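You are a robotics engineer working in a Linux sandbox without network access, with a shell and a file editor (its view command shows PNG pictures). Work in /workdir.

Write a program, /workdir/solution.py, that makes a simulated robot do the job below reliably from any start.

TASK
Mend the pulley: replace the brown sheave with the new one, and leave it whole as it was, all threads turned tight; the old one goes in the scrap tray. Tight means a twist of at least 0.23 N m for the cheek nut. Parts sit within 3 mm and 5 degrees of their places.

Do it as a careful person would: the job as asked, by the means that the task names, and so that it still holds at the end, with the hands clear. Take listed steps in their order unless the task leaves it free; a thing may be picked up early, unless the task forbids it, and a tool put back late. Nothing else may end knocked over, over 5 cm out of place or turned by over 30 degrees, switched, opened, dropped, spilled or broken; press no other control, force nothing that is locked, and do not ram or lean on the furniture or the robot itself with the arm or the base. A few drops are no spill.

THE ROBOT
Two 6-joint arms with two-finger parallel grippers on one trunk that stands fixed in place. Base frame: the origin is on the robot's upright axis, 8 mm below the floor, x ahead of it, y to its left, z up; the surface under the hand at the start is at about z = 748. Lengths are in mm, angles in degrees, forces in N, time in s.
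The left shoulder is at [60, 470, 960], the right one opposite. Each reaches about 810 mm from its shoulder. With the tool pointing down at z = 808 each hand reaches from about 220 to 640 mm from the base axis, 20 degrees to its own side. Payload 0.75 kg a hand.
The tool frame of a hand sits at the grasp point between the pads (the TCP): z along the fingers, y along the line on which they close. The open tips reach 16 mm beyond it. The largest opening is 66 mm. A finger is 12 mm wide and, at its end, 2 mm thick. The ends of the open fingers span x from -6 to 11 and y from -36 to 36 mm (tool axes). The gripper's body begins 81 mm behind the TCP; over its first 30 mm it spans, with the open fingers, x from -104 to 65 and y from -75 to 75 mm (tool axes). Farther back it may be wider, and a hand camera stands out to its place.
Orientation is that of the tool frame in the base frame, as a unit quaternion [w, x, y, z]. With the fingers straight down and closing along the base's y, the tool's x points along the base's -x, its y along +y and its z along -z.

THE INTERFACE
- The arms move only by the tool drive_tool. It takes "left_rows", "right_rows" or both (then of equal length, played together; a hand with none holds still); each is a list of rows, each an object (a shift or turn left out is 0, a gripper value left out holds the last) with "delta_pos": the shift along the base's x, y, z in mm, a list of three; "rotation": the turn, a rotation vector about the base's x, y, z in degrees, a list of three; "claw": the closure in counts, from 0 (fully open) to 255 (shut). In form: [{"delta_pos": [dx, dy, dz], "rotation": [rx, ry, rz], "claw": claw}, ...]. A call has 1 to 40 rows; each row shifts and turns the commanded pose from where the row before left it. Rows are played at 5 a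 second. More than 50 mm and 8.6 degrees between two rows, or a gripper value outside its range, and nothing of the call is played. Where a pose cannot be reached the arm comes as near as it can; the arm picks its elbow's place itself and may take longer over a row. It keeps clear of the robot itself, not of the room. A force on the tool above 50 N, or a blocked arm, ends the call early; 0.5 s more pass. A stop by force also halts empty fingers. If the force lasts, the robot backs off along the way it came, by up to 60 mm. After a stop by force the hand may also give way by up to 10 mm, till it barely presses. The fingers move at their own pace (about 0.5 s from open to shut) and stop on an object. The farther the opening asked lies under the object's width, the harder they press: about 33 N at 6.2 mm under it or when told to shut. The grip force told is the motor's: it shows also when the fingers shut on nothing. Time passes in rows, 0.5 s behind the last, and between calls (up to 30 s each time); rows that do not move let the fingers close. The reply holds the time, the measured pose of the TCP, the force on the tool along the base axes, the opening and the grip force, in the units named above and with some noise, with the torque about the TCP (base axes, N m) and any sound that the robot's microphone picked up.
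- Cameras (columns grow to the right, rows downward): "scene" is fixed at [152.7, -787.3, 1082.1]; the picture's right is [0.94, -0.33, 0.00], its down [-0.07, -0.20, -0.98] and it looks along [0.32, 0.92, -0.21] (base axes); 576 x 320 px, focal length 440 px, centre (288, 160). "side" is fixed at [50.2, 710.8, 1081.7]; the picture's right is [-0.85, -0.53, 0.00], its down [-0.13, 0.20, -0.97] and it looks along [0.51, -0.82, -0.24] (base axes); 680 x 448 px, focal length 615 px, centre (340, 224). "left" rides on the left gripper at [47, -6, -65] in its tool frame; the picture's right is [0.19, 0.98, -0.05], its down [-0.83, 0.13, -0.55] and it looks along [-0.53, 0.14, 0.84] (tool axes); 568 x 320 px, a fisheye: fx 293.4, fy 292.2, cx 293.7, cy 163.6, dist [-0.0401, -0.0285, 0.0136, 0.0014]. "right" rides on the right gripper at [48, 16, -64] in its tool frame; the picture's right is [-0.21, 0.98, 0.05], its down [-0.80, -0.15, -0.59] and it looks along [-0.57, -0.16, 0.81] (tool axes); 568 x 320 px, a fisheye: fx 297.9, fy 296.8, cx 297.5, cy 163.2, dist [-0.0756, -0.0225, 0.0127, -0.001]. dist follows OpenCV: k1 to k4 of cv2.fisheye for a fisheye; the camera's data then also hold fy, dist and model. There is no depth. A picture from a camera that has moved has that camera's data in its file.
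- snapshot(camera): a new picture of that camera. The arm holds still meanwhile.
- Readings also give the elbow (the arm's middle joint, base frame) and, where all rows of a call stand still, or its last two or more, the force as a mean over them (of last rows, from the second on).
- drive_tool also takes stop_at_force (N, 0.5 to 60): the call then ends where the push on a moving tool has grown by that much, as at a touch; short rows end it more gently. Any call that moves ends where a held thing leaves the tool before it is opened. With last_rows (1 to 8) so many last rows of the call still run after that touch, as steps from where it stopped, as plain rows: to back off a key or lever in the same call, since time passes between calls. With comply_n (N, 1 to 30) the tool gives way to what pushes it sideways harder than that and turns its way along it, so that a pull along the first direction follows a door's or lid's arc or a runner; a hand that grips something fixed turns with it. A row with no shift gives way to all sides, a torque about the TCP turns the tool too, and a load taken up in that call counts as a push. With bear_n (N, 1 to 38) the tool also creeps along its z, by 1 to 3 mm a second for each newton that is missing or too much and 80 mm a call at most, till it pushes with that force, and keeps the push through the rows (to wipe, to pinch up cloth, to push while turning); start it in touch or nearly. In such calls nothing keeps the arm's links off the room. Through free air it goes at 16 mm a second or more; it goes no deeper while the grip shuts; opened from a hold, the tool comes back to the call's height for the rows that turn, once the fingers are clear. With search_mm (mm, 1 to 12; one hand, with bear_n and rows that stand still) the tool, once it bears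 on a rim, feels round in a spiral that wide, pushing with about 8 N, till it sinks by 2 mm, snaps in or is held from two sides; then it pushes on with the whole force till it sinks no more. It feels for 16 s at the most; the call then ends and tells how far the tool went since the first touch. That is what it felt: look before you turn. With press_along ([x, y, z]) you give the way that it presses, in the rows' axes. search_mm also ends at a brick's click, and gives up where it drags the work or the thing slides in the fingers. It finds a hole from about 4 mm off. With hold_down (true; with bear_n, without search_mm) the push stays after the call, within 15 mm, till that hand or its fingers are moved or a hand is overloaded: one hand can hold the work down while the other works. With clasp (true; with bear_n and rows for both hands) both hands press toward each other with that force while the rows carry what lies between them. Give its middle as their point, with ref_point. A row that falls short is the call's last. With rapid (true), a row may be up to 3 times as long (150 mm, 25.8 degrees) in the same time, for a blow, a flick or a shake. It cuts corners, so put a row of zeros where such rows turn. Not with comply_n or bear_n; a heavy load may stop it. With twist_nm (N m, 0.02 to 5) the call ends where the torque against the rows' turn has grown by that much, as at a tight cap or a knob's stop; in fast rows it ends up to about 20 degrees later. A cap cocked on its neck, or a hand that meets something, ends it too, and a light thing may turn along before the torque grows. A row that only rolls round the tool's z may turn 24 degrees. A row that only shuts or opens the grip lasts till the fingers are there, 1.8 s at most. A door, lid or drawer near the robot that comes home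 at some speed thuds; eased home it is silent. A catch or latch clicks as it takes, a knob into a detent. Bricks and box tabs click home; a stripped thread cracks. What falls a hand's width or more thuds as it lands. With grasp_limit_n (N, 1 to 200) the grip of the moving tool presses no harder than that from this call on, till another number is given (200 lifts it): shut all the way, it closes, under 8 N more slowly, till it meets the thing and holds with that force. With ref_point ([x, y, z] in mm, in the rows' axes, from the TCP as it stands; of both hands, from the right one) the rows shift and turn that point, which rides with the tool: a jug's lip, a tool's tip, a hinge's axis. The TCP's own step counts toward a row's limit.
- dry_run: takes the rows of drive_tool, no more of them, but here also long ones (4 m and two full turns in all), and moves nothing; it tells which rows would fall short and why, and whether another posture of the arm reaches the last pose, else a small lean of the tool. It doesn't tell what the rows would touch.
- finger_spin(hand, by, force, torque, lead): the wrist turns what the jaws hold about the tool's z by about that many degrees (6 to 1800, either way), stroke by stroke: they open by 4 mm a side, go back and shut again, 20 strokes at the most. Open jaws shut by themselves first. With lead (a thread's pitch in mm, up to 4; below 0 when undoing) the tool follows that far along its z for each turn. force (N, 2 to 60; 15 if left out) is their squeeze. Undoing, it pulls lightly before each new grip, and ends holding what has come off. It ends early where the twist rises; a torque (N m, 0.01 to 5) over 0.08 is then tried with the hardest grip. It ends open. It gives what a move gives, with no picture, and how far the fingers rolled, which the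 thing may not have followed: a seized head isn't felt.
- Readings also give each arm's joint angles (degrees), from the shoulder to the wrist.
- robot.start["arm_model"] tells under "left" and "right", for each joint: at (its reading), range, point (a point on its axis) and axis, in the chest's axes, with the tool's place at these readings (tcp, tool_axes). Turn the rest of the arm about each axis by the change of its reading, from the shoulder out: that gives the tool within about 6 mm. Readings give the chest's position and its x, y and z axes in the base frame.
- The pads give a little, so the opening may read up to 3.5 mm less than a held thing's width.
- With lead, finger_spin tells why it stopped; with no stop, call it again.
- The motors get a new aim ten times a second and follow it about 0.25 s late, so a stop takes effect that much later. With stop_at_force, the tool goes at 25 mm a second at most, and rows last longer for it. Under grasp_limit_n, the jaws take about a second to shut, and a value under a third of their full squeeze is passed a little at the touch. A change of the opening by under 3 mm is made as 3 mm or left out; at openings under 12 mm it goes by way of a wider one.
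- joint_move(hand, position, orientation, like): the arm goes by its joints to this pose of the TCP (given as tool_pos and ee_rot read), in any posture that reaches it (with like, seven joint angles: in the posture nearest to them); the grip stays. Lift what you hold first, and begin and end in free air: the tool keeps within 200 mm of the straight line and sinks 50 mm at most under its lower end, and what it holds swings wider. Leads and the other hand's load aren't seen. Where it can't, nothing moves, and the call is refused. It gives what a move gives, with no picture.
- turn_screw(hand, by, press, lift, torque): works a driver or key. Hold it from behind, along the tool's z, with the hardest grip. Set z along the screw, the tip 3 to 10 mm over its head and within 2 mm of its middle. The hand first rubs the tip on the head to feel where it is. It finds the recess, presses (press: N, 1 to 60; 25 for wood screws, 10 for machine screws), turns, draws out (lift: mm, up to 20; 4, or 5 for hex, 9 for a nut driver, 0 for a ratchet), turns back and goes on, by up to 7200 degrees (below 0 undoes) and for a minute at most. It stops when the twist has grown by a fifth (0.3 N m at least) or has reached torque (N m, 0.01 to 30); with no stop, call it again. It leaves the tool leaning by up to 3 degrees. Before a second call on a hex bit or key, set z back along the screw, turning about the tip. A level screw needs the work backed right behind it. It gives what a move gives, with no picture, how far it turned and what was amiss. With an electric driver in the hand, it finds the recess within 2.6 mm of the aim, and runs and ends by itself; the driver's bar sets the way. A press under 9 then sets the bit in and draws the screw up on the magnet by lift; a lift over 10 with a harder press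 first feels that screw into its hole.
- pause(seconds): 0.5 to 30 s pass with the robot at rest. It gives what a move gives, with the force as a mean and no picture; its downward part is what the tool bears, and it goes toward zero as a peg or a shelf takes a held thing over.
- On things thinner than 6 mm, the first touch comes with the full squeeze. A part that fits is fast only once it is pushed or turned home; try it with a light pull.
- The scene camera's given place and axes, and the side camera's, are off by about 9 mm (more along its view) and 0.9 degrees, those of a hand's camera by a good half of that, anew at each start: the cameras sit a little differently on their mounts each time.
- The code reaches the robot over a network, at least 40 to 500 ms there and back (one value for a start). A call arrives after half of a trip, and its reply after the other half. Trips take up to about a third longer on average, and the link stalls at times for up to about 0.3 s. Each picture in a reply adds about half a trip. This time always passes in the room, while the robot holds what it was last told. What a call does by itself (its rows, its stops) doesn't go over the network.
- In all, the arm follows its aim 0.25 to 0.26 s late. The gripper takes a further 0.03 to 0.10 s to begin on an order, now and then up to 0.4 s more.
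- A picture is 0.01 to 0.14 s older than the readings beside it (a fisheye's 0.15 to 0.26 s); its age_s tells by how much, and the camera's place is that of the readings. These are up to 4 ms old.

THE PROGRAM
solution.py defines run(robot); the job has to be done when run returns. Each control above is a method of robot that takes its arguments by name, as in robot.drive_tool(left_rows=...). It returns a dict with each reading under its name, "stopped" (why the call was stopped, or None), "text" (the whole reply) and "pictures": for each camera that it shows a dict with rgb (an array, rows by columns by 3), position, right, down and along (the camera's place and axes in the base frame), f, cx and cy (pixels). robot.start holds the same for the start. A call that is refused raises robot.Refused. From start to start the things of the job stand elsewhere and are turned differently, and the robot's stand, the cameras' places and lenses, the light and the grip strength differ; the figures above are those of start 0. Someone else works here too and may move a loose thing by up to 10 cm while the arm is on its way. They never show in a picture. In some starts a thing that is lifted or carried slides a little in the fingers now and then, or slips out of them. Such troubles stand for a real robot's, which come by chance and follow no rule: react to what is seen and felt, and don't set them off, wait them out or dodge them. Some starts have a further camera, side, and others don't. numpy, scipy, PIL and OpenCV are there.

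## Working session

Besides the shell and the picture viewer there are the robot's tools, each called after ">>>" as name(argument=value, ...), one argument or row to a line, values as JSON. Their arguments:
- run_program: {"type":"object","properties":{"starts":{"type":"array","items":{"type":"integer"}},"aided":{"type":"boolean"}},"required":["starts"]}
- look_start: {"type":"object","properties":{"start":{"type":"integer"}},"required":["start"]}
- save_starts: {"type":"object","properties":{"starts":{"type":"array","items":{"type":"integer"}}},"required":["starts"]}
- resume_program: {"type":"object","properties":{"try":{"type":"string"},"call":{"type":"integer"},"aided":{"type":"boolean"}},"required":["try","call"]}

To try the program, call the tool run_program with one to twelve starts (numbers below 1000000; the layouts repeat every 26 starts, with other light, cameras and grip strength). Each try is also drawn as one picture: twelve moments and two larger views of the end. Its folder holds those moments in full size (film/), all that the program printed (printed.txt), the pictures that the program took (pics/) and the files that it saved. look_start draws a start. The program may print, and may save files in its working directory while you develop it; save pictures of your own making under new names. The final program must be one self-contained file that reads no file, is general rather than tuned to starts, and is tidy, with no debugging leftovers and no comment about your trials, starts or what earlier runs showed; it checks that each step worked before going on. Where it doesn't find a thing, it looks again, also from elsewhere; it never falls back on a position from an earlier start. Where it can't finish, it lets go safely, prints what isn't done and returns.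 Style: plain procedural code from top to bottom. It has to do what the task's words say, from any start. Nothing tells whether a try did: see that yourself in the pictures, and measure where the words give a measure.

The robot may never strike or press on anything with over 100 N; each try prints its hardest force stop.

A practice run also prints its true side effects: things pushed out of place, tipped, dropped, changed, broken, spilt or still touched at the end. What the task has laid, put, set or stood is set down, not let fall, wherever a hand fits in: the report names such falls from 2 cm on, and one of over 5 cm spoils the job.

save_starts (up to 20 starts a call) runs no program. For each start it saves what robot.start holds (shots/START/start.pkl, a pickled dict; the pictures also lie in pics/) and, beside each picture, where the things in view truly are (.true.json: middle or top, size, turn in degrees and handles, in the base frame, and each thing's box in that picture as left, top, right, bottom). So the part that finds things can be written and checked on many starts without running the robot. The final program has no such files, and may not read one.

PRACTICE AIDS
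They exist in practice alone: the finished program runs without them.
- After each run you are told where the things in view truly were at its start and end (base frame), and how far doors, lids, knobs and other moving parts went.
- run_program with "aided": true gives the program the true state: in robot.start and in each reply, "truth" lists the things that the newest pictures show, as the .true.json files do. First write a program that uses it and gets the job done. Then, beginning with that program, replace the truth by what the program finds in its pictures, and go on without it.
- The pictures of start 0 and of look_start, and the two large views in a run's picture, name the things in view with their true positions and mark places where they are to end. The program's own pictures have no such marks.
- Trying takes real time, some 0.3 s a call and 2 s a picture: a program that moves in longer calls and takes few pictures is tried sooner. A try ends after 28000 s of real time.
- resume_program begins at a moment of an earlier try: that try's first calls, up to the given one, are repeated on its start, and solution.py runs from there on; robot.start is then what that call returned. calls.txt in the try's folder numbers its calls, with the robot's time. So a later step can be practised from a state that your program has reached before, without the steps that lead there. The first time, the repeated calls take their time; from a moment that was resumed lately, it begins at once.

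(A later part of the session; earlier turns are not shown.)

>>> run_program(
  starts=[53,56,59,62,55,57,60,61,64,67,68,70],
  aided=true,
)

```text
start 53: the program ran to its end; ended at 1354 s after 797 calls; force stops 0; side effects: none; picture: runs/016_start53/film.png
truly, at the start (base frame, mm): new sheave middle [322.0, 237.0, 766.0], turned -140.0 degrees; divider disc middle [441.0, 37.0, 800.0], turned -71.0 degrees; black sheave middle [441.0, 37.0, 814.0], turned -71.0 degrees; lifting eye middle [477.0, -67.0, 800.0], turned -71.0 degrees; upper cheek middle [452.0, 6.0, 832.0], turned -71.0 degrees; cheek nut middle [441.0, 37.0, 833.0], turned -71.0 degrees; cheek nut middle [467.0, -39.0, 833.0], turned -71.0 degrees; brown sheave middle [441.0, 37.0, 786.0], turned -71.0 degrees; pulley scrap top [462.0, -272.0, 760.0], turned 20.0 degrees; pulley frame middle [452.0, 6.0, 806.0], turned -71.0 degrees; pulley spanner middle [360.0, -306.0, 768.0], turned -84.0 degrees; scrap tray middle [462.0, -272.0, 771.0], turned 20.0 degrees; pulley parts board middle [438.0, 251.0, 755.0], turned -87.0 degrees; pulley jig middle [458.0, -10.0, 761.0], turned -71.0 degrees; pulley parts board middle [430.0, -299.0, 756.0], turned -84.0 degrees
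truly, at the end (base frame, mm): new sheave middle [443.0, 37.0, 786.0], turned -143.0 degrees; divider disc middle [442.0, 37.0, 800.0], turned -74.0 degrees; black sheave middle [443.0, 37.0, 814.0], turned -82.0 degrees; lifting eye middle [474.0, -68.0, 799.0], turned -76.0 degrees; upper cheek middle [453.0, 6.0, 832.0], turned -73.0 degrees; cheek nut middle [443.0, 37.0, 833.0], turned 59.0 degrees; cheek nut middle [608.0, 42.0, 751.0], turned 28.0 degrees; brown sheave middle [463.0, -272.0, 770.0], turned -56.0 degrees; pulley scrap top [462.0, -271.0, 760.0], turned 20.0 degrees; pulley spanner middle [360.0, -306.0, 768.0], turned -84.0 degrees; pulley parts board middle [430.0, -299.0, 756.0], turned -84.0 degrees; scrap tray middle [462.0, -271.0, 771.0], turned 20.0 degrees; pulley parts board middle [439.0, 251.0, 755.0], turned -87.0 degrees; green work t-shirt middle [454.0, 524.0, 788.0], its own corners (two of the hem, then the upper outer ends) [[318.0, 569.0, 748.0], [454.0, 542.0, 748.0], [368.0, 448.0, 749.0], [385.0, 603.0, 748.0]], the middle of its top edge [593.0, 514.0, 756.0], 13% lying open; pulley frame middle [452.0, 6.0, 806.0], turned -72.0 degrees; pulley jig middle [458.0, -11.0, 761.0], turned -71.0 degrees
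Not finished: the nut by the eye could not be brought to the pulley.

start 56: the program ran to its end; ended at 1110 s after 715 calls; force stops 0; side effects: none; picture: runs/016_start56/film.png
truly, at the start (base frame, mm): new sheave middle [327.0, 193.0, 751.0], turned -148.0 degrees; divider disc middle [427.0, -40.0, 785.0], turned -76.0 degrees; black sheave middle [427.0, -40.0, 799.0], turned -76.0 degrees; lifting eye middle [454.0, -146.0, 785.0], turned -76.0 degrees; upper cheek middle [435.0, -72.0, 817.0], turned -76.0 degrees; cheek nut middle [427.0, -40.0, 818.0], turned -76.0 degrees; cheek nut middle [447.0, -118.0, 818.0], turned -76.0 degrees; brown sheave middle [427.0, -40.0, 771.0], turned -76.0 degrees; pulley scrap top [493.0, -366.0, 745.0], turned 174.0 degrees; pulley frame middle [435.0, -72.0, 791.0], turned -76.0 degrees; pulley parts board middle [442.0, 198.0, 740.0], turned -88.0 degrees; pulley spanner middle [369.0, -357.0, 753.0], turned -96.0 degrees; pulley jig middle [439.0, -88.0, 746.0], turned -76.0 degrees; pulley parts board middle [439.0, -365.0, 741.0], turned -96.0 degrees; scrap tray middle [493.0, -366.0, 756.0], turned 174.0 degrees; leaflet middle [727.0, -163.0, 864.0], turned -85.0 degrees
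truly, at the end (base frame, mm): new sheave middle [428.0, -40.0, 771.0], turned -153.0 degrees; divider disc middle [428.0, -39.0, 785.0], turned -79.0 degrees; black sheave middle [428.0, -40.0, 799.0], turned -76.0 degrees; lifting eye middle [453.0, -146.0, 785.0], turned -76.0 degrees; upper cheek middle [435.0, -71.0, 817.0], turned -78.0 degrees; cheek nut middle [428.0, -39.0, 818.0], turned -3.0 degrees; cheek nut middle [446.0, -117.0, 818.0], turned 63.0 degrees; brown sheave middle [491.0, -367.0, 755.0], turned -65.0 degrees; pulley scrap top [493.0, -366.0, 745.0], turned 174.0 degrees; pulley spanner middle [369.0, -357.0, 753.0], turned -96.0 degrees; pulley parts board middle [442.0, 198.0, 740.0], turned -88.0 degrees; pulley parts board middle [439.0, -365.0, 741.0], turned -96.0 degrees; scrap tray middle [493.0, -366.0, 756.0], turned 174.0 degrees; pulley frame middle [435.0, -71.0, 791.0], turned -77.0 degrees; pulley jig middle [439.0, -88.0, 746.0], turned -76.0 degrees
The pulley is mended.

start 59: the program ran to its end; ended at 1343 s after 727 calls; force stops 0; side effects: none; picture: runs/016_start59/film.png
truly, at the start (base frame, mm): new sheave middle [471.0, 88.0, 754.0], turned -29.0 degrees; divider disc middle [508.0, -55.0, 788.0], turned -92.0 degrees; black sheave middle [508.0, -55.0, 802.0], turned -92.0 degrees; lifting eye middle [504.0, -165.0, 788.0], turned -92.0 degrees; upper cheek middle [507.0, -88.0, 820.0], turned -92.0 degrees; cheek nut middle [508.0, -55.0, 823.0], turned -101.0 degrees; cheek nut middle [505.0, -135.0, 823.0], turned -150.0 degrees; brown sheave middle [508.0, -55.0, 774.0], turned -92.0 degrees; pulley scrap top [558.0, -364.0, 748.0], turned -97.0 degrees; pulley spanner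 middle [424.0, -369.0, 756.0], turned -93.0 degrees; pulley frame middle [507.0, -88.0, 794.0], turned -92.0 degrees; pulley jig middle [506.0, -105.0, 749.0], turned -92.0 degrees; pulley parts board middle [494.0, -373.0, 744.0], turned -93.0 degrees; pulley parts board middle [477.0, 180.0, 743.0], turned -95.0 degrees; scrap tray middle [558.0, -364.0, 759.0], turned -97.0 degrees
truly, at the end (base frame, mm): new sheave middle [509.0, -55.0, 774.0], turned -78.0 degrees; divider disc middle [509.0, -55.0, 788.0], turned -81.0 degrees; black sheave middle [509.0, -55.0, 802.0], turned -106.0 degrees; lifting eye middle [502.0, -164.0, 788.0], turned -94.0 degrees; upper cheek middle [507.0, -88.0, 820.0], turned -94.0 degrees; cheek nut middle [509.0, -55.0, 821.0], turned -178.0 degrees; cheek nut middle [504.0, -135.0, 821.0], turned -4.0 degrees; brown sheave middle [560.0, -363.0, 758.0], turned -122.0 degrees; pulley scrap top [558.0, -364.0, 748.0], turned -97.0 degrees; pulley spanner middle [424.0, -369.0, 756.0], turned -93.0 degrees; pulley parts board middle [477.0, 180.0, 743.0], turned -95.0 degrees; pulley parts board middle [494.0, -373.0, 744.0], turned -93.0 degrees; scrap tray middle [558.0, -364.0, 759.0], turned -97.0 degrees; green work t-shirt middle [505.0, 450.0, 776.0], its own corners (two of the hem, then the upper outer ends) [[371.0, 500.0, 736.0], [506.0, 468.0, 736.0], [416.0, 378.0, 737.0], [439.0, 532.0, 736.0]], the middle of its top edge [644.0, 435.0, 744.0], 13% lying open; pulley frame middle [507.0, -88.0, 794.0], turned -93.0 degrees; pulley jig middle [506.0, -104.0, 749.0], turned -92.0 degrees
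The pulley is mended.

start 62: the program ran to its end; ended at 1243 s after 772 calls; force stops 0; side effects: none; picture: runs/016_start62/film.png
truly, at the start (base frame, mm): new sheave middle [451.0, 364.0, 766.0], turned -160.0 degrees; divider disc middle [469.0, 94.0, 800.0], turned -104.0 degrees; black sheave middle [469.0, 94.0, 814.0], turned -104.0 degrees; lifting eye middle [443.0, -13.0, 800.0], turned -104.0 degrees; upper cheek middle [461.0, 62.0, 833.0], turned -104.0 degrees; cheek nut middle [469.0, 94.0, 835.0], turned -41.0 degrees; cheek nut middle [450.0, 16.0, 835.0], turned -97.0 degrees; brown sheave middle [469.0, 94.0, 786.0], turned -104.0 degrees; pulley scrap top [483.0, -258.0, 760.0], turned -95.0 degrees; pulley frame middle [461.0, 62.0, 806.0], turned -104.0 degrees; pulley parts board middle [525.0, 315.0, 756.0], turned -95.0 degrees; pulley spanner middle [373.0, -229.0, 769.0], turned -99.0 degrees; pulley jig middle [457.0, 46.0, 762.0], turned -104.0 degrees; pulley parts board middle [442.0, -240.0, 757.0], turned -99.0 degrees; scrap tray middle [483.0, -258.0, 771.0], turned -95.0 degrees; green work t-shirt middle [500.0, 591.0, 789.0], its own corners (two of the hem, then the upper outer ends) [[368.0, 644.0, 749.0], [502.0, 609.0, 749.0], [410.0, 520.0, 750.0], [436.0, 674.0, 748.0]], the middle of its top edge [639.0, 572.0, 757.0], 13% lying open
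truly, at the end (base frame, mm): new sheave middle [470.0, 94.0, 786.0], turned 173.0 degrees; divider disc middle [470.0, 94.0, 800.0], turned -112.0 degrees; black sheave middle [470.0, 94.0, 814.0], turned -115.0 degrees; lifting eye middle [442.0, -12.0, 800.0], turned -104.0 degrees; upper cheek middle [462.0, 63.0, 833.0], turned -105.0 degrees; cheek nut middle [470.0, 94.0, 833.0], turned 97.0 degrees; cheek nut middle [449.0, 17.0, 833.0], turned -36.0 degrees; brown sheave middle [486.0, -257.0, 770.0], turned -149.0 degrees; pulley scrap top [483.0, -258.0, 760.0], turned -95.0 degrees; pulley spanner middle [373.0, -229.0, 769.0], turned -99.0 degrees; pulley parts board middle [442.0, -240.0, 757.0], turned -99.0 degrees; scrap tray middle [483.0, -258.0, 771.0], turned -95.0 degrees; pulley parts board middle [525.0, 315.0, 756.0], turned -95.0 degrees; green work t-shirt middle [500.0, 591.0, 789.0], its own corners (two of the hem, then the upper outer ends) [[368.0, 644.0, 749.0], [502.0, 609.0, 749.0], [410.0, 520.0, 750.0], [436.0, 674.0, 748.0]], the middle of its top edge [639.0, 572.0, 757.0], 13% lying open; pulley frame middle [462.0, 63.0, 806.0], turned -105.0 degrees; pulley jig middle [457.0, 46.0, 762.0], turned -104.0 degrees
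The pulley is mended.

start 55: the program ran to its end; ended at 1501 s after 817 calls; force stops 0; side effects: none; picture: runs/016_start55/film.png
truly, at the start (base frame, mm): new sheave middle [323.0, 260.0, 758.0], turned 53.0 degrees; divider disc middle [449.0, 86.0, 792.0], turned -83.0 degrees; black sheave middle [449.0, 86.0, 806.0], turned -83.0 degrees; lifting eye middle [462.0, -23.0, 792.0], turned -83.0 degrees; upper cheek middle [453.0, 53.0, 824.0], turned -83.0 degrees; cheek nut middle [449.0, 86.0, 825.0], turned -83.0 degrees; cheek nut middle [458.0, 6.0, 827.0], turned -19.0 degrees; brown sheave middle [449.0, 86.0, 778.0], turned -83.0 degrees; pulley scrap top [515.0, -200.0, 752.0], turned -44.0 degrees; pulley spanner middle [398.0, -247.0, 761.0], turned -76.0 degrees; pulley frame middle [453.0, 53.0, 798.0], turned -83.0 degrees; pulley parts board middle [466.0, -230.0, 748.0], turned -76.0 degrees; scrap tray middle [515.0, -200.0, 763.0], turned -44.0 degrees; pulley jig middle [455.0, 36.0, 753.0], turned -83.0 degrees; pulley parts board middle [416.0, 282.0, 747.0], turned -83.0 degrees
truly, at the end (base frame, mm): new sheave middle [450.0, 85.0, 778.0], turned 51.0 degrees; divider disc middle [450.0, 85.0, 792.0], turned -93.0 degrees; black sheave middle [450.0, 85.0, 806.0], turned -93.0 degrees; lifting eye middle [462.0, -24.0, 792.0], turned -84.0 degrees; upper cheek middle [454.0, 52.0, 824.0], turned -84.0 degrees; cheek nut middle [450.0, 85.0, 825.0], turned 93.0 degrees; cheek nut middle [458.0, 5.0, 825.0], turned -22.0 degrees; brown sheave middle [514.0, -201.0, 762.0], turned -145.0 degrees; pulley scrap top [515.0, -200.0, 752.0], turned -44.0 degrees; pulley spanner middle [398.0, -247.0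, 761.0], turned -76.0 degrees; pulley parts board middle [416.0, 282.0, 747.0], turned -83.0 degrees; pulley parts board middle [466.0, -230.0, 748.0], turned -76.0 degrees; green work t-shirt middle [363.0, 581.0, 780.0], its own corners (two of the hem, then the upper outer ends) [[224.0, 608.0, 741.0], [362.0, 599.0, 740.0], [287.0, 495.0, 742.0], [285.0, 651.0, 740.0]], the middle of its top edge [503.0, 589.0, 748.0], 13% lying open; scrap tray middle [515.0, -200.0, 763.0], turned -44.0 degrees; pulley frame middle [454.0, 53.0, 798.0], turned -84.0 degrees; pulley jig middle [455.0, 36.0, 753.0], turned -83.0 degrees
The pulley is mended.

start 57: the program ran to its end; ended at 1336 s after 820 calls; force stops 0; side effects: none; picture: runs/016_start57/film.png
truly, at the start (base frame, mm): new sheave middle [455.0, 225.0, 752.0], turned 171.0 degrees; divider disc middle [491.0, 104.0, 786.0], turned -89.0 degrees; black sheave middle [491.0, 104.0, 800.0], turned -89.0 degrees; lifting eye middle [492.0, -6.0, 786.0], turned -89.0 degrees; upper cheek middle [492.0, 71.0, 818.0], turned -89.0 degrees; cheek nut middle [491.0, 104.0, 819.0], turned -89.0 degrees; cheek nut middle [492.0, 24.0, 819.0], turned -89.0 degrees; brown sheave middle [491.0, 104.0, 772.0], turned -89.0 degrees; pulley scrap top [482.0, -192.0, 746.0], turned 76.0 degrees; pulley spanner middle [380.0, -194.0, 754.0], turned -96.0 degrees; pulley frame middle [492.0, 71.0, 792.0], turned -89.0 degrees; pulley parts board middle [487.0, 324.0, 741.0], turned -100.0 degrees; pulley jig middle [492.0, 54.0, 747.0], turned -89.0 degrees; pulley parts board middle [450.0, -201.0, 742.0], turned -96.0 degrees; scrap tray middle [482.0, -192.0, 757.0], turned 76.0 degrees
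truly, at the end (base frame, mm): new sheave middle [493.0, 103.0, 772.0], turned 163.0 degrees; divider disc middle [493.0, 103.0, 786.0], turned -84.0 degrees; black sheave middle [493.0, 103.0, 800.0], turned -87.0 degrees; lifting eye middle [492.0, -7.0, 786.0], turned -90.0 degrees; upper cheek middle [492.0, 71.0, 818.0], turned -91.0 degrees; cheek nut middle [493.0, 103.0, 819.0], turned 26.0 degrees; cheek nut middle [492.0, 23.0, 819.0], turned -96.0 degrees; brown sheave middle [484.0, -192.0, 756.0], turned -143.0 degrees; pulley scrap top [482.0, -192.0, 746.0], turned 76.0 degrees; pulley spanner middle [380.0, -194.0, 754.0], turned -96.0 degrees; pulley parts board middle [450.0, -201.0, 742.0], turned -96.0 degrees; scrap tray middle [482.0, -192.0, 757.0], turned 76.0 degrees; pulley parts board middle [487.0, 324.0, 741.0], turned -100.0 degrees; green work t-shirt middle [517.0, 603.0, 774.0], its own corners (two of the hem, then the upper outer ends) [[384.0, 655.0, 734.0], [519.0, 621.0, 734.0], [427.0, 531.0, 735.0], [452.0, 685.0, 734.0]], the middle of its top edge [656.0, 585.0, 742.0], 13% lying open; pulley frame middle [492.0, 70.0, 792.0], turned -91.0 degrees; pulley jig middle [492.0, 54.0, 747.0], turned -89.0 degrees
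The pulley is mended.

start 60: the program ran to its end; ended at 1181 s after 744 calls; force stops 0; side effects: none; picture: runs/016_start60/film.png
truly, at the start (base frame, mm): new sheave middle [335.0, 284.0, 757.0], turned -23.0 degrees; divider disc middle [464.0, 170.0, 791.0], turned -75.0 degrees; black sheave middle [464.0, 170.0, 805.0], turned -75.0 degrees; lifting eye middle [492.0, 64.0, 791.0], turned -75.0 degrees; upper cheek middle [472.0, 139.0, 823.0], turned -75.0 degrees; cheek nut middle [464.0, 170.0, 824.0], turned -75.0 degrees; cheek nut middle [484.0, 93.0, 824.0], turned -75.0 degrees; brown sheave middle [464.0, 170.0, 777.0], turned -75.0 degrees; pulley scrap top [501.0, -142.0, 751.0], turned 76.0 degrees; pulley spanner middle [401.0, -156.0, 760.0], turned -84.0 degrees; pulley parts board middle [471.0, -149.0, 747.0], turned -85.0 degrees; scrap tray middle [501.0, -142.0, 762.0], turned 76.0 degrees; pulley frame middle [472.0, 139.0, 797.0], turned -75.0 degrees; pulley parts board middle [431.0, 405.0, 746.0], turned -81.0 degrees; pulley jig middle [477.0, 123.0, 752.0], turned -75.0 degrees; leaflet middle [749.0, 134.0, 870.0], turned -78.0 degrees
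truly, at the end (base frame, mm): new sheave middle [466.0, 171.0, 777.0], turned -28.0 degrees; divider disc middle [466.0, 171.0, 791.0], turned -80.0 degrees; black sheave middle [466.0, 171.0, 805.0], turned -79.0 degrees; lifting eye middle [490.0, 64.0, 791.0], turned -79.0 degrees; upper cheek middle [472.0, 139.0, 823.0], turned -77.0 degrees; cheek nut middle [465.0, 171.0, 824.0], turned 101.0 degrees; cheek nut middle [484.0, 93.0, 824.0], turned -153.0 degrees; brown sheave middle [502.0, -141.0, 761.0], turned -69.0 degrees; pulley scrap top [501.0, -142.0, 751.0], turned 76.0 degrees; pulley spanner middle [401.0, -156.0, 760.0], turned -84.0 degrees; pulley parts board middle [431.0, 405.0, 746.0], turned -81.0 degrees; pulley parts board middle [471.0, -149.0, 747.0], turned -85.0 degrees; green work t-shirt middle [419.0, 659.0, 779.0], its own corners (two of the hem, then the upper outer ends) [[280.0, 690.0, 739.0], [418.0, 677.0, 739.0], [341.0, 575.0, 740.0], [342.0, 731.0, 739.0]], the middle of its top edge [559.0, 663.0, 747.0], 13% lying open; scrap tray middle [501.0, -142.0, 762.0], turned 76.0 degrees; pulley frame middle [473.0, 139.0, 797.0], turned -77.0 degrees; pulley jig middle [477.0, 123.0, 752.0], turned -75.0 degrees
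The pulley is mended.

start 61: the program ran to its end; ended at 1402 s after 822 calls; force stops 1, the hardest at 50 N; side effects: none; picture: runs/016_start61/film.png
truly, at the start (base frame, mm): new sheave middle [408.0, 307.0, 755.0], turned 120.0 degrees; divider disc middle [466.0, 103.0, 789.0], turned -104.0 degrees; black sheave middle [466.0, 103.0, 803.0], turned -104.0 degrees; lifting eye middle [440.0, -4.0, 789.0], turned -104.0 degrees; upper cheek middle [459.0, 71.0, 821.0], turned -104.0 degrees; cheek nut middle [466.0, 103.0, 824.0], turned 121.0 degrees; cheek nut middle [447.0, 25.0, 822.0], turned -104.0 degrees; brown sheave middle [466.0, 103.0, 775.0], turned -104.0 degrees; pulley scrap top [485.0, -223.0, 749.0], turned -56.0 degrees; pulley parts board middle [466.0, 327.0, 744.0], turned -88.0 degrees; pulley spanner middle [376.0, -230.0, 758.0], turned -92.0 degrees; pulley frame middle [459.0, 71.0, 795.0], turned -104.0 degrees; pulley jig middle [455.0, 54.0, 750.0], turned -104.0 degrees; scrap tray middle [485.0, -223.0, 760.0], turned -56.0 degrees; pulley parts board middle [446.0, -232.0, 745.0], turned -92.0 degrees; green work t-shirt middle [432.0, 595.0, 777.0], its own corners (two of the hem, then the upper outer ends) [[295.0, 633.0, 738.0], [432.0, 613.0, 737.0], [350.0, 515.0, 739.0], [359.0, 671.0, 737.0]], the middle of its top edge [572.0, 592.0, 745.0], 13% lying open
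truly, at the end (base frame, mm): new sheave middle [468.0, 102.0, 775.0], turned 106.0 degrees; divider disc middle [468.0, 102.0, 789.0], turned -107.0 degrees; black sheave middle [468.0, 102.0, 803.0], turned -109.0 degrees; lifting eye middle [441.0, -4.0, 789.0], turned -103.0 degrees; upper cheek middle [460.0, 70.0, 821.0], turned -105.0 degrees; cheek nut middle [468.0, 102.0, 822.0], turned -141.0 degrees; cheek nut middle [447.0, 24.0, 822.0], turned -23.0 degrees; brown sheave middle [484.0, -221.0, 759.0], turned -156.0 degrees; pulley scrap top [485.0, -223.0, 749.0], turned -56.0 degrees; pulley spanner middle [376.0, -230.0, 758.0], turned -92.0 degrees; pulley parts board middle [446.0, -232.0, 745.0], turned -92.0 degrees; scrap tray middle [485.0, -223.0, 760.0], turned -56.0 degrees; pulley parts board middle [466.0, 327.0, 744.0], turned -88.0 degrees; green work t-shirt middle [432.0, 595.0, 777.0], its own corners (two of the hem, then the upper outer ends) [[295.0, 633.0, 738.0], [432.0, 613.0, 737.0], [350.0, 515.0, 739.0], [359.0, 671.0, 737.0]], the middle of its top edge [572.0, 592.0, 745.0], 13% lying open; pulley frame middle [459.0, 70.0, 795.0], turned -105.0 degrees; pulley jig middle [455.0, 54.0, 750.0], turned -104.0 degrees
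The pulley is mended.

start 64: the program ran to its end; ended at 1344 s after 819 calls; force stops 0; side effects: none; picture: runs/016_start64/film.png
truly, at the start (base frame, mm): new sheave middle [353.0, 234.0, 758.0], turned 61.0 degrees; divider disc middle [478.0, 118.0, 792.0], turned -87.0 degrees; black sheave middle [478.0, 118.0, 806.0], turned -87.0 degrees; lifting eye middle [484.0, 8.0, 792.0], turned -87.0 degrees; upper cheek middle [480.0, 85.0, 825.0], turned -87.0 degrees; cheek nut middle [478.0, 118.0, 828.0], turned 176.0 degrees; cheek nut middle [482.0, 38.0, 825.0], turned -87.0 degrees; brown sheave middle [478.0, 118.0, 778.0], turned -87.0 degrees; pulley scrap top [523.0, -184.0, 752.0], turned 20.0 degrees; pulley frame middle [480.0, 85.0, 798.0], turned -87.0 degrees; pulley spanner middle [418.0, -213.0, 761.0], turned -80.0 degrees; pulley jig middle [480.0, 68.0, 754.0], turned -87.0 degrees; pulley parts board middle [487.0, -201.0, 749.0], turned -80.0 degrees; scrap tray middle [523.0, -184.0, 763.0], turned 20.0 degrees; pulley parts board middle [475.0, 338.0, 748.0], turned -83.0 degrees
truly, at the end (base frame, mm): new sheave middle [479.0, 118.0, 778.0], turned 64.0 degrees; divider disc middle [479.0, 118.0, 792.0], turned -87.0 degrees; black sheave middle [479.0, 118.0, 806.0], turned -84.0 degrees; lifting eye middle [483.0, 9.0, 792.0], turned -88.0 degrees; upper cheek middle [480.0, 85.0, 825.0], turned -88.0 degrees; cheek nut middle [479.0, 118.0, 825.0], turned 36.0 degrees; cheek nut middle [482.0, 38.0, 825.0], turned -170.0 degrees; brown sheave middle [527.0, -183.0, 762.0], turned -86.0 degrees; pulley scrap top [529.0, -185.0, 752.0], turned 20.0 degrees; pulley spanner middle [418.0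, -213.0, 761.0], turned -80.0 degrees; pulley parts board middle [476.0, 338.0, 748.0], turned -83.0 degrees; pulley parts board middle [487.0, -201.0, 749.0], turned -80.0 degrees; green work t-shirt middle [452.0, 597.0, 780.0], its own corners (two of the hem, then the upper outer ends) [[314.0, 634.0, 741.0], [451.0, 615.0, 740.0], [369.0, 516.0, 742.0], [379.0, 672.0, 740.0]], the middle of its top edge [592.0, 594.0, 748.0], 13% lying open; scrap tray middle [529.0, -185.0, 763.0], turned 20.0 degrees; pulley frame middle [480.0, 86.0, 798.0], turned -88.0 degrees; pulley jig middle [481.0, 69.0, 754.0], turned -87.0 degrees
The pulley is mended.

start 67: the program ran to its end; ended at 1272 s after 817 calls; force stops 0; side effects: none; picture: runs/016_start67/film.png
truly, at the start (base frame, mm): new sheave middle [397.0, 236.0, 756.0], turned -38.0 degrees; divider disc middle [450.0, 49.0, 790.0], turned -93.0 degrees; black sheave middle [450.0, 49.0, 804.0], turned -93.0 degrees; lifting eye middle [445.0, -60.0, 790.0], turned -93.0 degrees; upper cheek middle [448.0, 17.0, 823.0], turned -93.0 degrees; cheek nut middle [450.0, 49.0, 823.0], turned -93.0 degrees; cheek nut middle [446.0, -31.0, 825.0], turned -10.0 degrees; brown sheave middle [450.0, 49.0, 776.0], turned -93.0 degrees; pulley scrap top [452.0, -280.0, 750.0], turned 39.0 degrees; pulley spanner middle [342.0, -260.0, 759.0], turned -90.0 degrees; pulley parts board middle [412.0, -260.0, 747.0], turned -90.0 degrees; scrap tray middle [452.0, -280.0, 761.0], turned 39.0 degrees; pulley frame middle [448.0, 17.0, 796.0], turned -93.0 degrees; pulley jig middle [448.0, 0.0, 752.0], turned -93.0 degrees; pulley parts board middle [436.0, 303.0, 746.0], turned -91.0 degrees
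truly, at the end (base frame, mm): new sheave middle [451.0, 48.0, 776.0], turned -49.0 degrees; divider disc middle [451.0, 48.0, 790.0], turned -89.0 degrees; black sheave middle [451.0, 48.0, 804.0], turned -97.0 degrees; lifting eye middle [444.0, -61.0, 790.0], turned -94.0 degrees; upper cheek middle [449.0, 16.0, 823.0], turned -94.0 degrees; cheek nut middle [451.0, 49.0, 823.0], turned 97.0 degrees; cheek nut middle [446.0, -31.0, 823.0], turned -171.0 degrees; brown sheave middle [455.0, -279.0, 760.0], turned 170.0 degrees; pulley scrap top [452.0, -278.0, 750.0], turned 39.0 degrees; pulley spanner middle [342.0, -260.0, 759.0], turned -90.0 degrees; pulley parts board middle [412.0, -260.0, 747.0], turned -90.0 degrees; scrap tray middle [452.0, -278.0, 761.0], turned 39.0 degrees; pulley parts board middle [437.0, 303.0, 746.0], turned -91.0 degrees; green work t-shirt middle [458.0, 572.0, 778.0], its own corners (two of the hem, then the upper outer ends) [[325.0, 621.0, 739.0], [460.0, 590.0, 738.0], [370.0, 499.0, 740.0], [392.0, 653.0, 738.0]], the middle of its top edge [598.0, 557.0, 746.0], 13% lying open; pulley frame middle [449.0, 16.0, 796.0], turned -93.0 degrees; pulley jig middle [448.0, 0.0, 752.0], turned -93.0 degrees
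The pulley is mended.

start 68: the program ran to its end; ended at 1352 s after 853 calls; force stops 0; side effects: none; picture: runs/016_start68/film.png
truly, at the start (base frame, mm): new sheave middle [336.0, 300.0, 754.0], turned 110.0 degrees; divider disc middle [482.0, 96.0, 788.0], turned -86.0 degrees; black sheave middle [482.0, 96.0, 802.0], turned -86.0 degrees; lifting eye middle [490.0, -13.0, 788.0], turned -86.0 degrees; upper cheek middle [484.0, 64.0, 820.0], turned -86.0 degrees; cheek nut middle [482.0, 96.0, 822.0], turned -94.0 degrees; cheek nut middle [488.0, 16.0, 821.0], turned -86.0 degrees; brown sheave middle [482.0, 96.0, 774.0], turned -86.0 degrees; pulley scrap top [529.0, -229.0, 748.0], turned -68.0 degrees; pulley frame middle [484.0, 64.0, 794.0], turned -86.0 degrees; pulley parts board middle [433.0, 341.0, 743.0], turned -90.0 degrees; pulley spanner middle [424.0, -224.0, 757.0], turned -81.0 degrees; pulley jig middle [486.0, 47.0, 749.0], turned -86.0 degrees; pulley parts board middle [494.0, -213.0, 744.0], turned -81.0 degrees; scrap tray middle [529.0, -229.0, 759.0], turned -68.0 degrees
truly, at the end (base frame, mm): new sheave middle [484.0, 95.0, 774.0], turned 89.0 degrees; divider disc middle [484.0, 95.0, 788.0], turned -90.0 degrees; black sheave middle [484.0, 95.0, 802.0], turned -97.0 degrees; lifting eye middle [489.0, -14.0, 788.0], turned -88.0 degrees; upper cheek middle [486.0, 63.0, 820.0], turned -87.0 degrees; cheek nut middle [484.0, 95.0, 821.0], turned -145.0 degrees; cheek nut middle [488.0, 16.0, 821.0], turned -100.0 degrees; brown sheave middle [528.0, -228.0, 758.0], turned -134.0 degrees; pulley scrap top [529.0, -229.0, 748.0], turned -68.0 degrees; pulley spanner middle [424.0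, -224.0, 757.0], turned -81.0 degrees; pulley parts board middle [433.0, 341.0, 743.0], turned -90.0 degrees; pulley parts board middle [494.0, -213.0, 744.0], turned -81.0 degrees; scrap tray middle [529.0, -229.0, 759.0], turned -68.0 degrees; green work t-shirt middle [435.0, 601.0, 776.0], its own corners (two of the hem, then the upper outer ends) [[296.0, 632.0, 737.0], [434.0, 619.0, 736.0], [356.0, 517.0, 738.0], [359.0, 673.0, 736.0]], the middle of its top edge [575.0, 604.0, 744.0], 13% lying open; pulley frame middle [486.0, 63.0, 794.0], turned -87.0 degrees; pulley jig middle [486.0, 46.0, 749.0], turned -86.0 degrees
The pulley is mended.

start 70: the program ran to its end; ended at 123 s after 38 calls; force stops 0; side effects: none; picture: runs/016_start70/film.png
truly, at the start (base frame, mm): new sheave middle [494.0, 308.0, 752.0], turned 160.0 degrees; divider disc middle [503.0, 171.0, 786.0], turned -91.0 degrees; black sheave middle [503.0, 171.0, 800.0], turned -91.0 degrees; lifting eye middle [500.0, 62.0, 786.0], turned -91.0 degrees; upper cheek middle [502.0, 139.0, 819.0], turned -91.0 degrees; cheek nut middle [503.0, 171.0, 821.0], turned 24.0 degrees; cheek nut middle [501.0, 91.0, 822.0], turned -134.0 degrees; brown sheave middle [503.0, 171.0, 772.0], turned -91.0 degrees; pulley scrap top [571.0, -121.0, 746.0], turned 176.0 degrees; pulley parts board middle [456.0, 399.0, 742.0], turned -85.0 degrees; pulley frame middle [502.0, 139.0, 792.0], turned -91.0 degrees; pulley jig middle [502.0, 122.0, 748.0], turned -91.0 degrees; pulley spanner middle [463.0, -150.0, 755.0], turned -79.0 degrees; pulley parts board middle [532.0, -138.0, 743.0], turned -79.0 degrees; scrap tray middle [571.0, -121.0, 757.0], turned 176.0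 degrees
truly, at the end (base frame, mm): new sheave middle [494.0, 308.0, 752.0], turned 160.0 degrees; divider disc middle [503.0, 171.0, 786.0], turned -91.0 degrees; black sheave middle [503.0, 171.0, 800.0], turned -91.0 degrees; lifting eye middle [500.0, 62.0, 786.0], turned -91.0 degrees; upper cheek middle [502.0, 139.0, 819.0], turned -91.0 degrees; cheek nut middle [503.0, 171.0, 821.0], turned 24.0 degrees; cheek nut middle [501.0, 91.0, 822.0], turned -134.0 degrees; brown sheave middle [503.0, 171.0, 772.0], turned -91.0 degrees; pulley scrap top [571.0, -121.0, 746.0], turned 176.0 degrees; pulley parts board middle [456.0, 399.0, 742.0], turned -85.0 degrees; pulley spanner middle [463.0, -150.0, 755.0], turned -79.0 degrees; pulley frame middle [502.0, 139.0, 792.0], turned -91.0 degrees; pulley jig middle [502.0, 122.0, 748.0], turned -91.0 degrees; pulley parts board middle [532.0, -138.0, 743.0], turned -79.0 degrees; scrap tray middle [571.0, -121.0, 757.0], turned 176.0 degrees; green work t-shirt middle [457.0, 679.0, 774.0], its own corners (two of the hem, then the upper outer ends) [[319.0, 713.0, 735.0], [456.0, 697.0, 734.0], [377.0, 596.0, 736.0], [383.0, 752.0, 734.0]], the middle of its top edge [597.0, 679.0, 742.0], 13% lying open
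Not finished: the pulley was not found.
```

```bash
cd /workdir && cp -r src dev/src_bak4 && wc -l src/*.py && cat src/a_arm.py
```

```text
  291 src/a_arm.py
  286 src/b_see.py
  138 src/c_cal.py
  274 src/d_parts.py
  250 src/e_hands.py
  207 src/f_nuts.py
   56 src/g_main.py
 1502 total
"""Mend the pulley: take it apart, swap the brown sheave for the new one, build it up again."""
import cv2
import numpy as np
from scipy.ndimage import gaussian_filter1d
from scipy.spatial.transform import Rotation

RAD = np.pi / 180
UP = np.array([0.0, 0.0, 1.0])
JOINTS = [0, 1, 3, 4, 5, 6]
PLAY = np.array([0.1, 1.0, 0.42, 0.08, 0.2, 0.06])    # how far a joint trails its aim, degrees
GIVE = np.array([0.3, 0.39, 0.23, 0.4, 0.4, 1.0])     # degrees for each N m
FINE = np.array([0.03, 0.04, 0.05, 0.08, 0.08, 0.3])  # joint errors that are left alone

REACH = 570.0  # from shoulder to wrist; farther out the elbow is too straight to work well
RANGE = 640.0  # from the shoulder's upright to the farthest thing that a leaning hand can take
BENCH = 748.0  # rough height of the bench, until it is measured
SPAN = 80.0    # from the sheaves' post to the eye's post
THREAD = 9.0   # how far a nut rises before it is free
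PITCH = 1.5
TIGHT = 0.23   # N m that a nut must have taken
AJAR, LIGHT, SHUT = 24.5, 14.5, 0.0  # jaw openings round a nut: clear of it, a light grip, the hardest grip

# A finger in the tool frame, y counted from half the opening: slices (z, x range, y range) and sharp edges.
FINGER = [(16, (-1.3, 8.5), (0, 2)), (-12, (-11.5, 14.1), (2, 14.2)), (-35, (-20, 19), (4, 26)), (-62, (-30, 25), (4, 50))]
FINGER_EDGES = [((-1.3, -0.1, 16), (8.5, -0.1, 16), 5, (0, 0, 1)), ((-1.3, -0.1, 16), (-11.5, 2.75, -12), 8, (-1, 0, 0)),
                ((-11.5, 2.75, -12), (-19.9, 5.1, -35), 5, (-1, 0, 0)), ((8.5, 2.0, 16), (14.1, 14.2, -12), 9, (1, 0, 0))]
# Distance, swing about the upright, tilt and jaw opening of the views that calibrate an arm.
CALIBRATION_VIEWS = [(160, 0, (0, 0), 30), (85, 10, (0, 14), 66), (80, 80, (0, 0), 66), (85, 155, (10, 0), 40),
                     (150, 100, (15, -10), 40), (80, 0, (14, -14), 20), (140, -70, (10, 12), 20),
                     (80, -150, (0, 0), 50), (70, -70, (0, 0), 50)]
BRIGHT = (0.0, 1.0, 0.0)
YELLOW = (0.4, 0.6, -1.0)
RED = (1.0, -1.0, 0.0)
BROWN = (1.0, 0.0, -1.0)
STEEL = (-1.0, 0.0, 1.0)

W = {}      # what is known about the robot and the work
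ARMS = {}


def turn(vector):
    """Rotation matrix of a rotation vector in degrees."""
    return cv2.Rodrigues(np.asarray(vector, float) * RAD)[0]


def turn_of(matrix):
    """Rotation vector, in degrees, of a rotation matrix."""
    return Rotation.from_matrix(matrix).as_rotvec(degrees=True)


def length(vector):
    return np.linalg.norm(vector, axis=-1)


def unit(vector):
    vector = np.asarray(vector, float)
    return vector / (length(vector)[..., None] + 1e-12)


def bearing(vector):
    return np.arctan2(vector[1], vector[0]) / RAD


def heading(angle):
    return np.array([np.cos(angle * RAD), np.sin(angle * RAD), 0.0])


def wrap(angle, period=360):
    return (angle + period / 2) % period - period / 2


# ---------------------------------------------------------------- the arms

def forward(hand, q):
    """Tool position, tool axes and Jacobian (per degree) at joint angles q."""
    arm = ARMS[hand]
    rot, shift, axes, points = np.eye(3), np.zeros(3), [], []
    for axis, point, angle in zip(arm["axis"], arm["point"], q - arm["at"]):
        axes.append(rot @ axis)
        points.append(rot @ point + shift)
        rot = rot @ turn(axis * angle)
        shift = points[-1] - rot @ point
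    pos = rot @ arm["tcp"] + shift
    axes = np.array(axes)
    return pos, rot @ arm["tool"], np.vstack([np.cross(axes, pos - points).T * RAD, axes.T])


def inverse(hand, pos, rot, q):
    """Joint angles near q that give this tool pose."""
    q = np.array(q, float)
    for _ in range(60):
        p, r, jac = forward(hand, q)
        miss = np.r_[pos - p, turn_of(rot @ r.T)]
        if abs(miss).max() < 0.005:
            break
        step = np.linalg.solve(jac.T @ jac + 1e-4 * np.eye(6), jac.T @ miss)
        q += step * min(1, 15 / (abs(step).max() + 1e-9))
    return q


def sag(hand, q, press=0.0):
    """How far the aim of each joint must lie from its angle to bear the arm's weight and to press down."""
    return forward(hand, q)[2][2] * ([0, 0.13, 0.06, 0, 0.1, 0] - press * GIVE / RAD / 1000)


def take_readings(reply):
    W["reply"] = reply
    for hand, arm in ARMS.items():
        q = np.array(reply[hand + "_joint angles"], float)[JOINTS]
        pos, rot, jac = forward(hand, q)
        jac = jac[:3]
        q = q + jac.T @ np.linalg.solve(jac @ jac.T + np.eye(3), reply[hand + "_tool_pos"] - pos)
        arm["q"] = q
        arm["force"] = np.array(reply.get(hand + "_mean force", reply[hand + "_wrist_force"]), float)
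        arm["torque"] = np.array(reply[hand + "_torque"], float)
        arm["opening"] = float(reply[hand + "_opening"])


def joint_torques(hand):
    """The motors' torques that lie behind the force reading."""
    arm = ARMS[hand]
    _, rot, jac = forward(hand, arm["q"])
    moment = np.cross(-0.2 * rot[:, 2], arm["force"]) + arm["torque"]
    return jac[:3].T @ arm["force"] / RAD / 1000 + jac[3:].T @ moment


def felt_aim(hand):
    """The joint angles that the motors aim at, worked out from their torques."""
    arm = ARMS[hand]
    return arm["q"] + sag(hand, arm["q"]) - GIVE * joint_torques(hand)


def reset_aim(hand):
    ARMS[hand].update(aim=felt_aim(hand), bias=np.zeros(6), way=np.zeros(6))


def set_up(robot):
    W.clear()
    W["robot"] = robot
    chest = np.array(robot.start["chest position"], float)
    axes = Rotation.from_matrix(np.array(robot.start["chest axes"]).T).as_matrix()
    for hand, model in robot.start["arm_model"].items():
        ARMS[hand] = {
            "at": np.array(model["at"])[JOINTS], "range": np.array(model["range"])[JOINTS],
            "point": np.array(model["point"])[JOINTS] @ axes.T + chest,
            "axis": unit(np.array(model["axis"])[JOINTS]) @ axes.T,
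            "tcp": axes @ model["tcp"] + chest,
            "tool": axes @ Rotation.from_matrix(np.array(model["tool_axes"]).T).as_matrix(),
            "zero": np.zeros(6), "skew": np.zeros(6), "play": PLAY.copy()}
    take_readings(robot.start)
    for hand in ARMS:
        reset_aim(hand)


def joints(hand):
    """True joint angles: the readings plus the calibrated zero errors."""
    return ARMS[hand]["q"] + ARMS[hand]["zero"]


def tool(hand):
    return forward(hand, joints(hand))[:2]


def claw_for(opening):
    return float(np.clip(255 * (1 - opening / 66), 0, 255))


def play(hand, steps, learn=0.0, press=0.0, **options):
    """Drive through steps: true joint angles, jaw openings, or None for a rest.

    Each joint is led by its friction and by what it takes to press down with so many newtons.
    In free air, a share of what the joints miss is learnt for the next move.
    """
    arm = ARMS[hand]
    before = last = q = arm["q"]
    pos, rot, _ = forward(hand, arm["aim"])
    way, rows = np.zeros(6), []
    for step in steps:
        if np.ndim(step) == 0:
            rows.append({"delta_pos": [0, 0, 0]} if step is None else {"claw": claw_for(step)})
            continue
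        q = step - arm["zero"]
        moving = abs(q - last) > FINE
        way = np.where(moving, np.sign(q - last), way)
        last = np.where(moving, q, last)
        arm["aim"] = q + sag(hand, q, press) + arm["bias"] + way * arm["play"]
        p, r, _ = forward(hand, arm["aim"])
        shift, twist = p - pos, turn_of(r @ rot.T)
        parts = int(max(length(shift) / 48, length(twist) / (25.5 if options.get("rapid") else 8.5))) + 1
        rows += [{"delta_pos": (shift / parts).tolist(), "rotation": (twist / parts).tolist()}] * parts
        pos, rot = p, r
    for first in range(0, len(rows), 40):
        reply = W["robot"].drive_tool(**{hand + "_rows": rows[first:first + 40]}, **options)
        take_readings(reply)
        if reply["stopped"] or any("out of reach" in key for key in reply):
            take_readings(W["robot"].pause(seconds=0.5))
            reset_aim(hand)
            return reply["stopped"] or "out of reach"
    miss = learn * np.clip(q - arm["q"], -0.7, 0.7) * ((way != 0) | (abs(arm["q"] - before) > FINE))
    share = np.where(way * arm["way"] < 0, 0.4, 0.1)
    wider = np.clip(arm["play"] + share * way * miss, 0.5 * PLAY, 1.6 * PLAY) - arm["play"]
    arm["play"] += wider
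    drift = learn * np.clip(felt_aim(hand) - arm["aim"], -2, 2) / 2
    arm["aim"] = arm["aim"] + drift
    arm["bias"] = np.clip(arm["bias"] + drift + miss - way * wider, -1.2, 1.2)
    arm["way"] = np.where(way != 0, way, arm["way"])
    return None


def posture(hand, pos, rot):
    """Elbow-up joint angles for a tool pose."""
    arm = ARMS[hand]
    base = arm["point"][0]
    sense = arm["axis"][0][2]
    q = np.array([arm["at"][0], 25, 75, 0, 70, 0.0])
    q[0] += sense * wrap(bearing(pos - base) - bearing(arm["point"][4] - base))
    _, r, jac = forward(hand, q)
    q[5] = turn_of(rot @ r.T) @ jac[3:, 5]
    q = inverse(hand, pos, rot, q)
    q[5] = wrap(q[5])
    return q


def line(hand, start, pos, rot, step=30):
    """Joint angles along a straight line of the TCP from the joint angles start to a pose."""
    end = posture(hand, pos, rot)
    origin = forward(hand, start)[0]
    probe = [forward(hand, start + (end - start) * t)[1] for t in np.linspace(0, 1, 5)]
    swing = 4 * max(length(turn_of(b @ a.T)) for a, b in zip(probe, probe[1:]))
    count = int(max(length(pos - origin) / step, swing / 7.5)) + 1
    path = []
    for t in np.arange(1, count + 1) / count:
        q = start + (end - start) * t
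        path.append(inverse(hand, origin + (pos - origin) * t, forward(hand, q)[1], q))
    return path


def move(hand, pos, rot, within=8.0, step=35, opening=None):
    """Go straight to a true tool pose in free air and correct until the TCP is that near."""
    jaws = [] if opening is None or abs(opening - ARMS[hand]["opening"]) < 3 else [opening]
    for attempt in range(6):
        stopped = play(hand, jaws + line(hand, joints(hand), pos, rot, step) + [None], learn=0.5)
        jaws = []
        p, r = tool(hand)
        near = length((p - pos) * [1, 1, 0.5]) < within * (1 + attempt / 5)
        if stopped or (near and length(turn_of(r @ rot.T)) < 1 + within / 2):
            break
    return stopped


def stretch(hand, pos, rot):
    """How far the wrist lies from the shoulder in a tool pose."""
    return length(pos - 200 * rot[:, 2] - ARMS[hand]["point"][1])


def outward(hand, point):
    return bearing(point - ARMS[hand]["point"][0])


def range_of(hand, points):
    return length((points - ARMS[hand]["point"][0])[..., :2])


def nearest_hand(*points):
    return min(ARMS, key=lambda hand: range_of(hand, np.array(points)).max())


def other_hand(hand):
    return "left" if hand == "right" else "right"


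def travel(hand, pos, rot, height, opening=None):
    """Go to a tool pose by a way that keeps the TCP at least that high."""
    here, axes = tool(hand)
    corners = [(np.r_[pos[:2], max(pos[2], height)], rot)]
    if here[2] < height - 5:
        corners.insert(0, (np.r_[here[:2], height], axes))
    if pos[2] < height - 1:
        corners.append((pos, rot))
    steps, q = [], joints(hand)
    for k, corner in enumerate(corners):
        steps += line(hand, q, *corner, step=35 if length((corner[0] - forward(hand, q)[0])[:2]) > 5 else 20)
        q = steps[-1]
        if opening is not None and k == 0 and abs(opening - ARMS[hand]["opening"]) > 3:
            steps.append(opening)
    return play(hand, steps + [None], learn=0.5)


def grip_axes(yaw, lean=0.0):
    """Tool axes with the fingers leaning toward the bearing yaw and closing across it."""
    return turn([0, 0, yaw]) @ turn([0, 180 - lean, 0])
```

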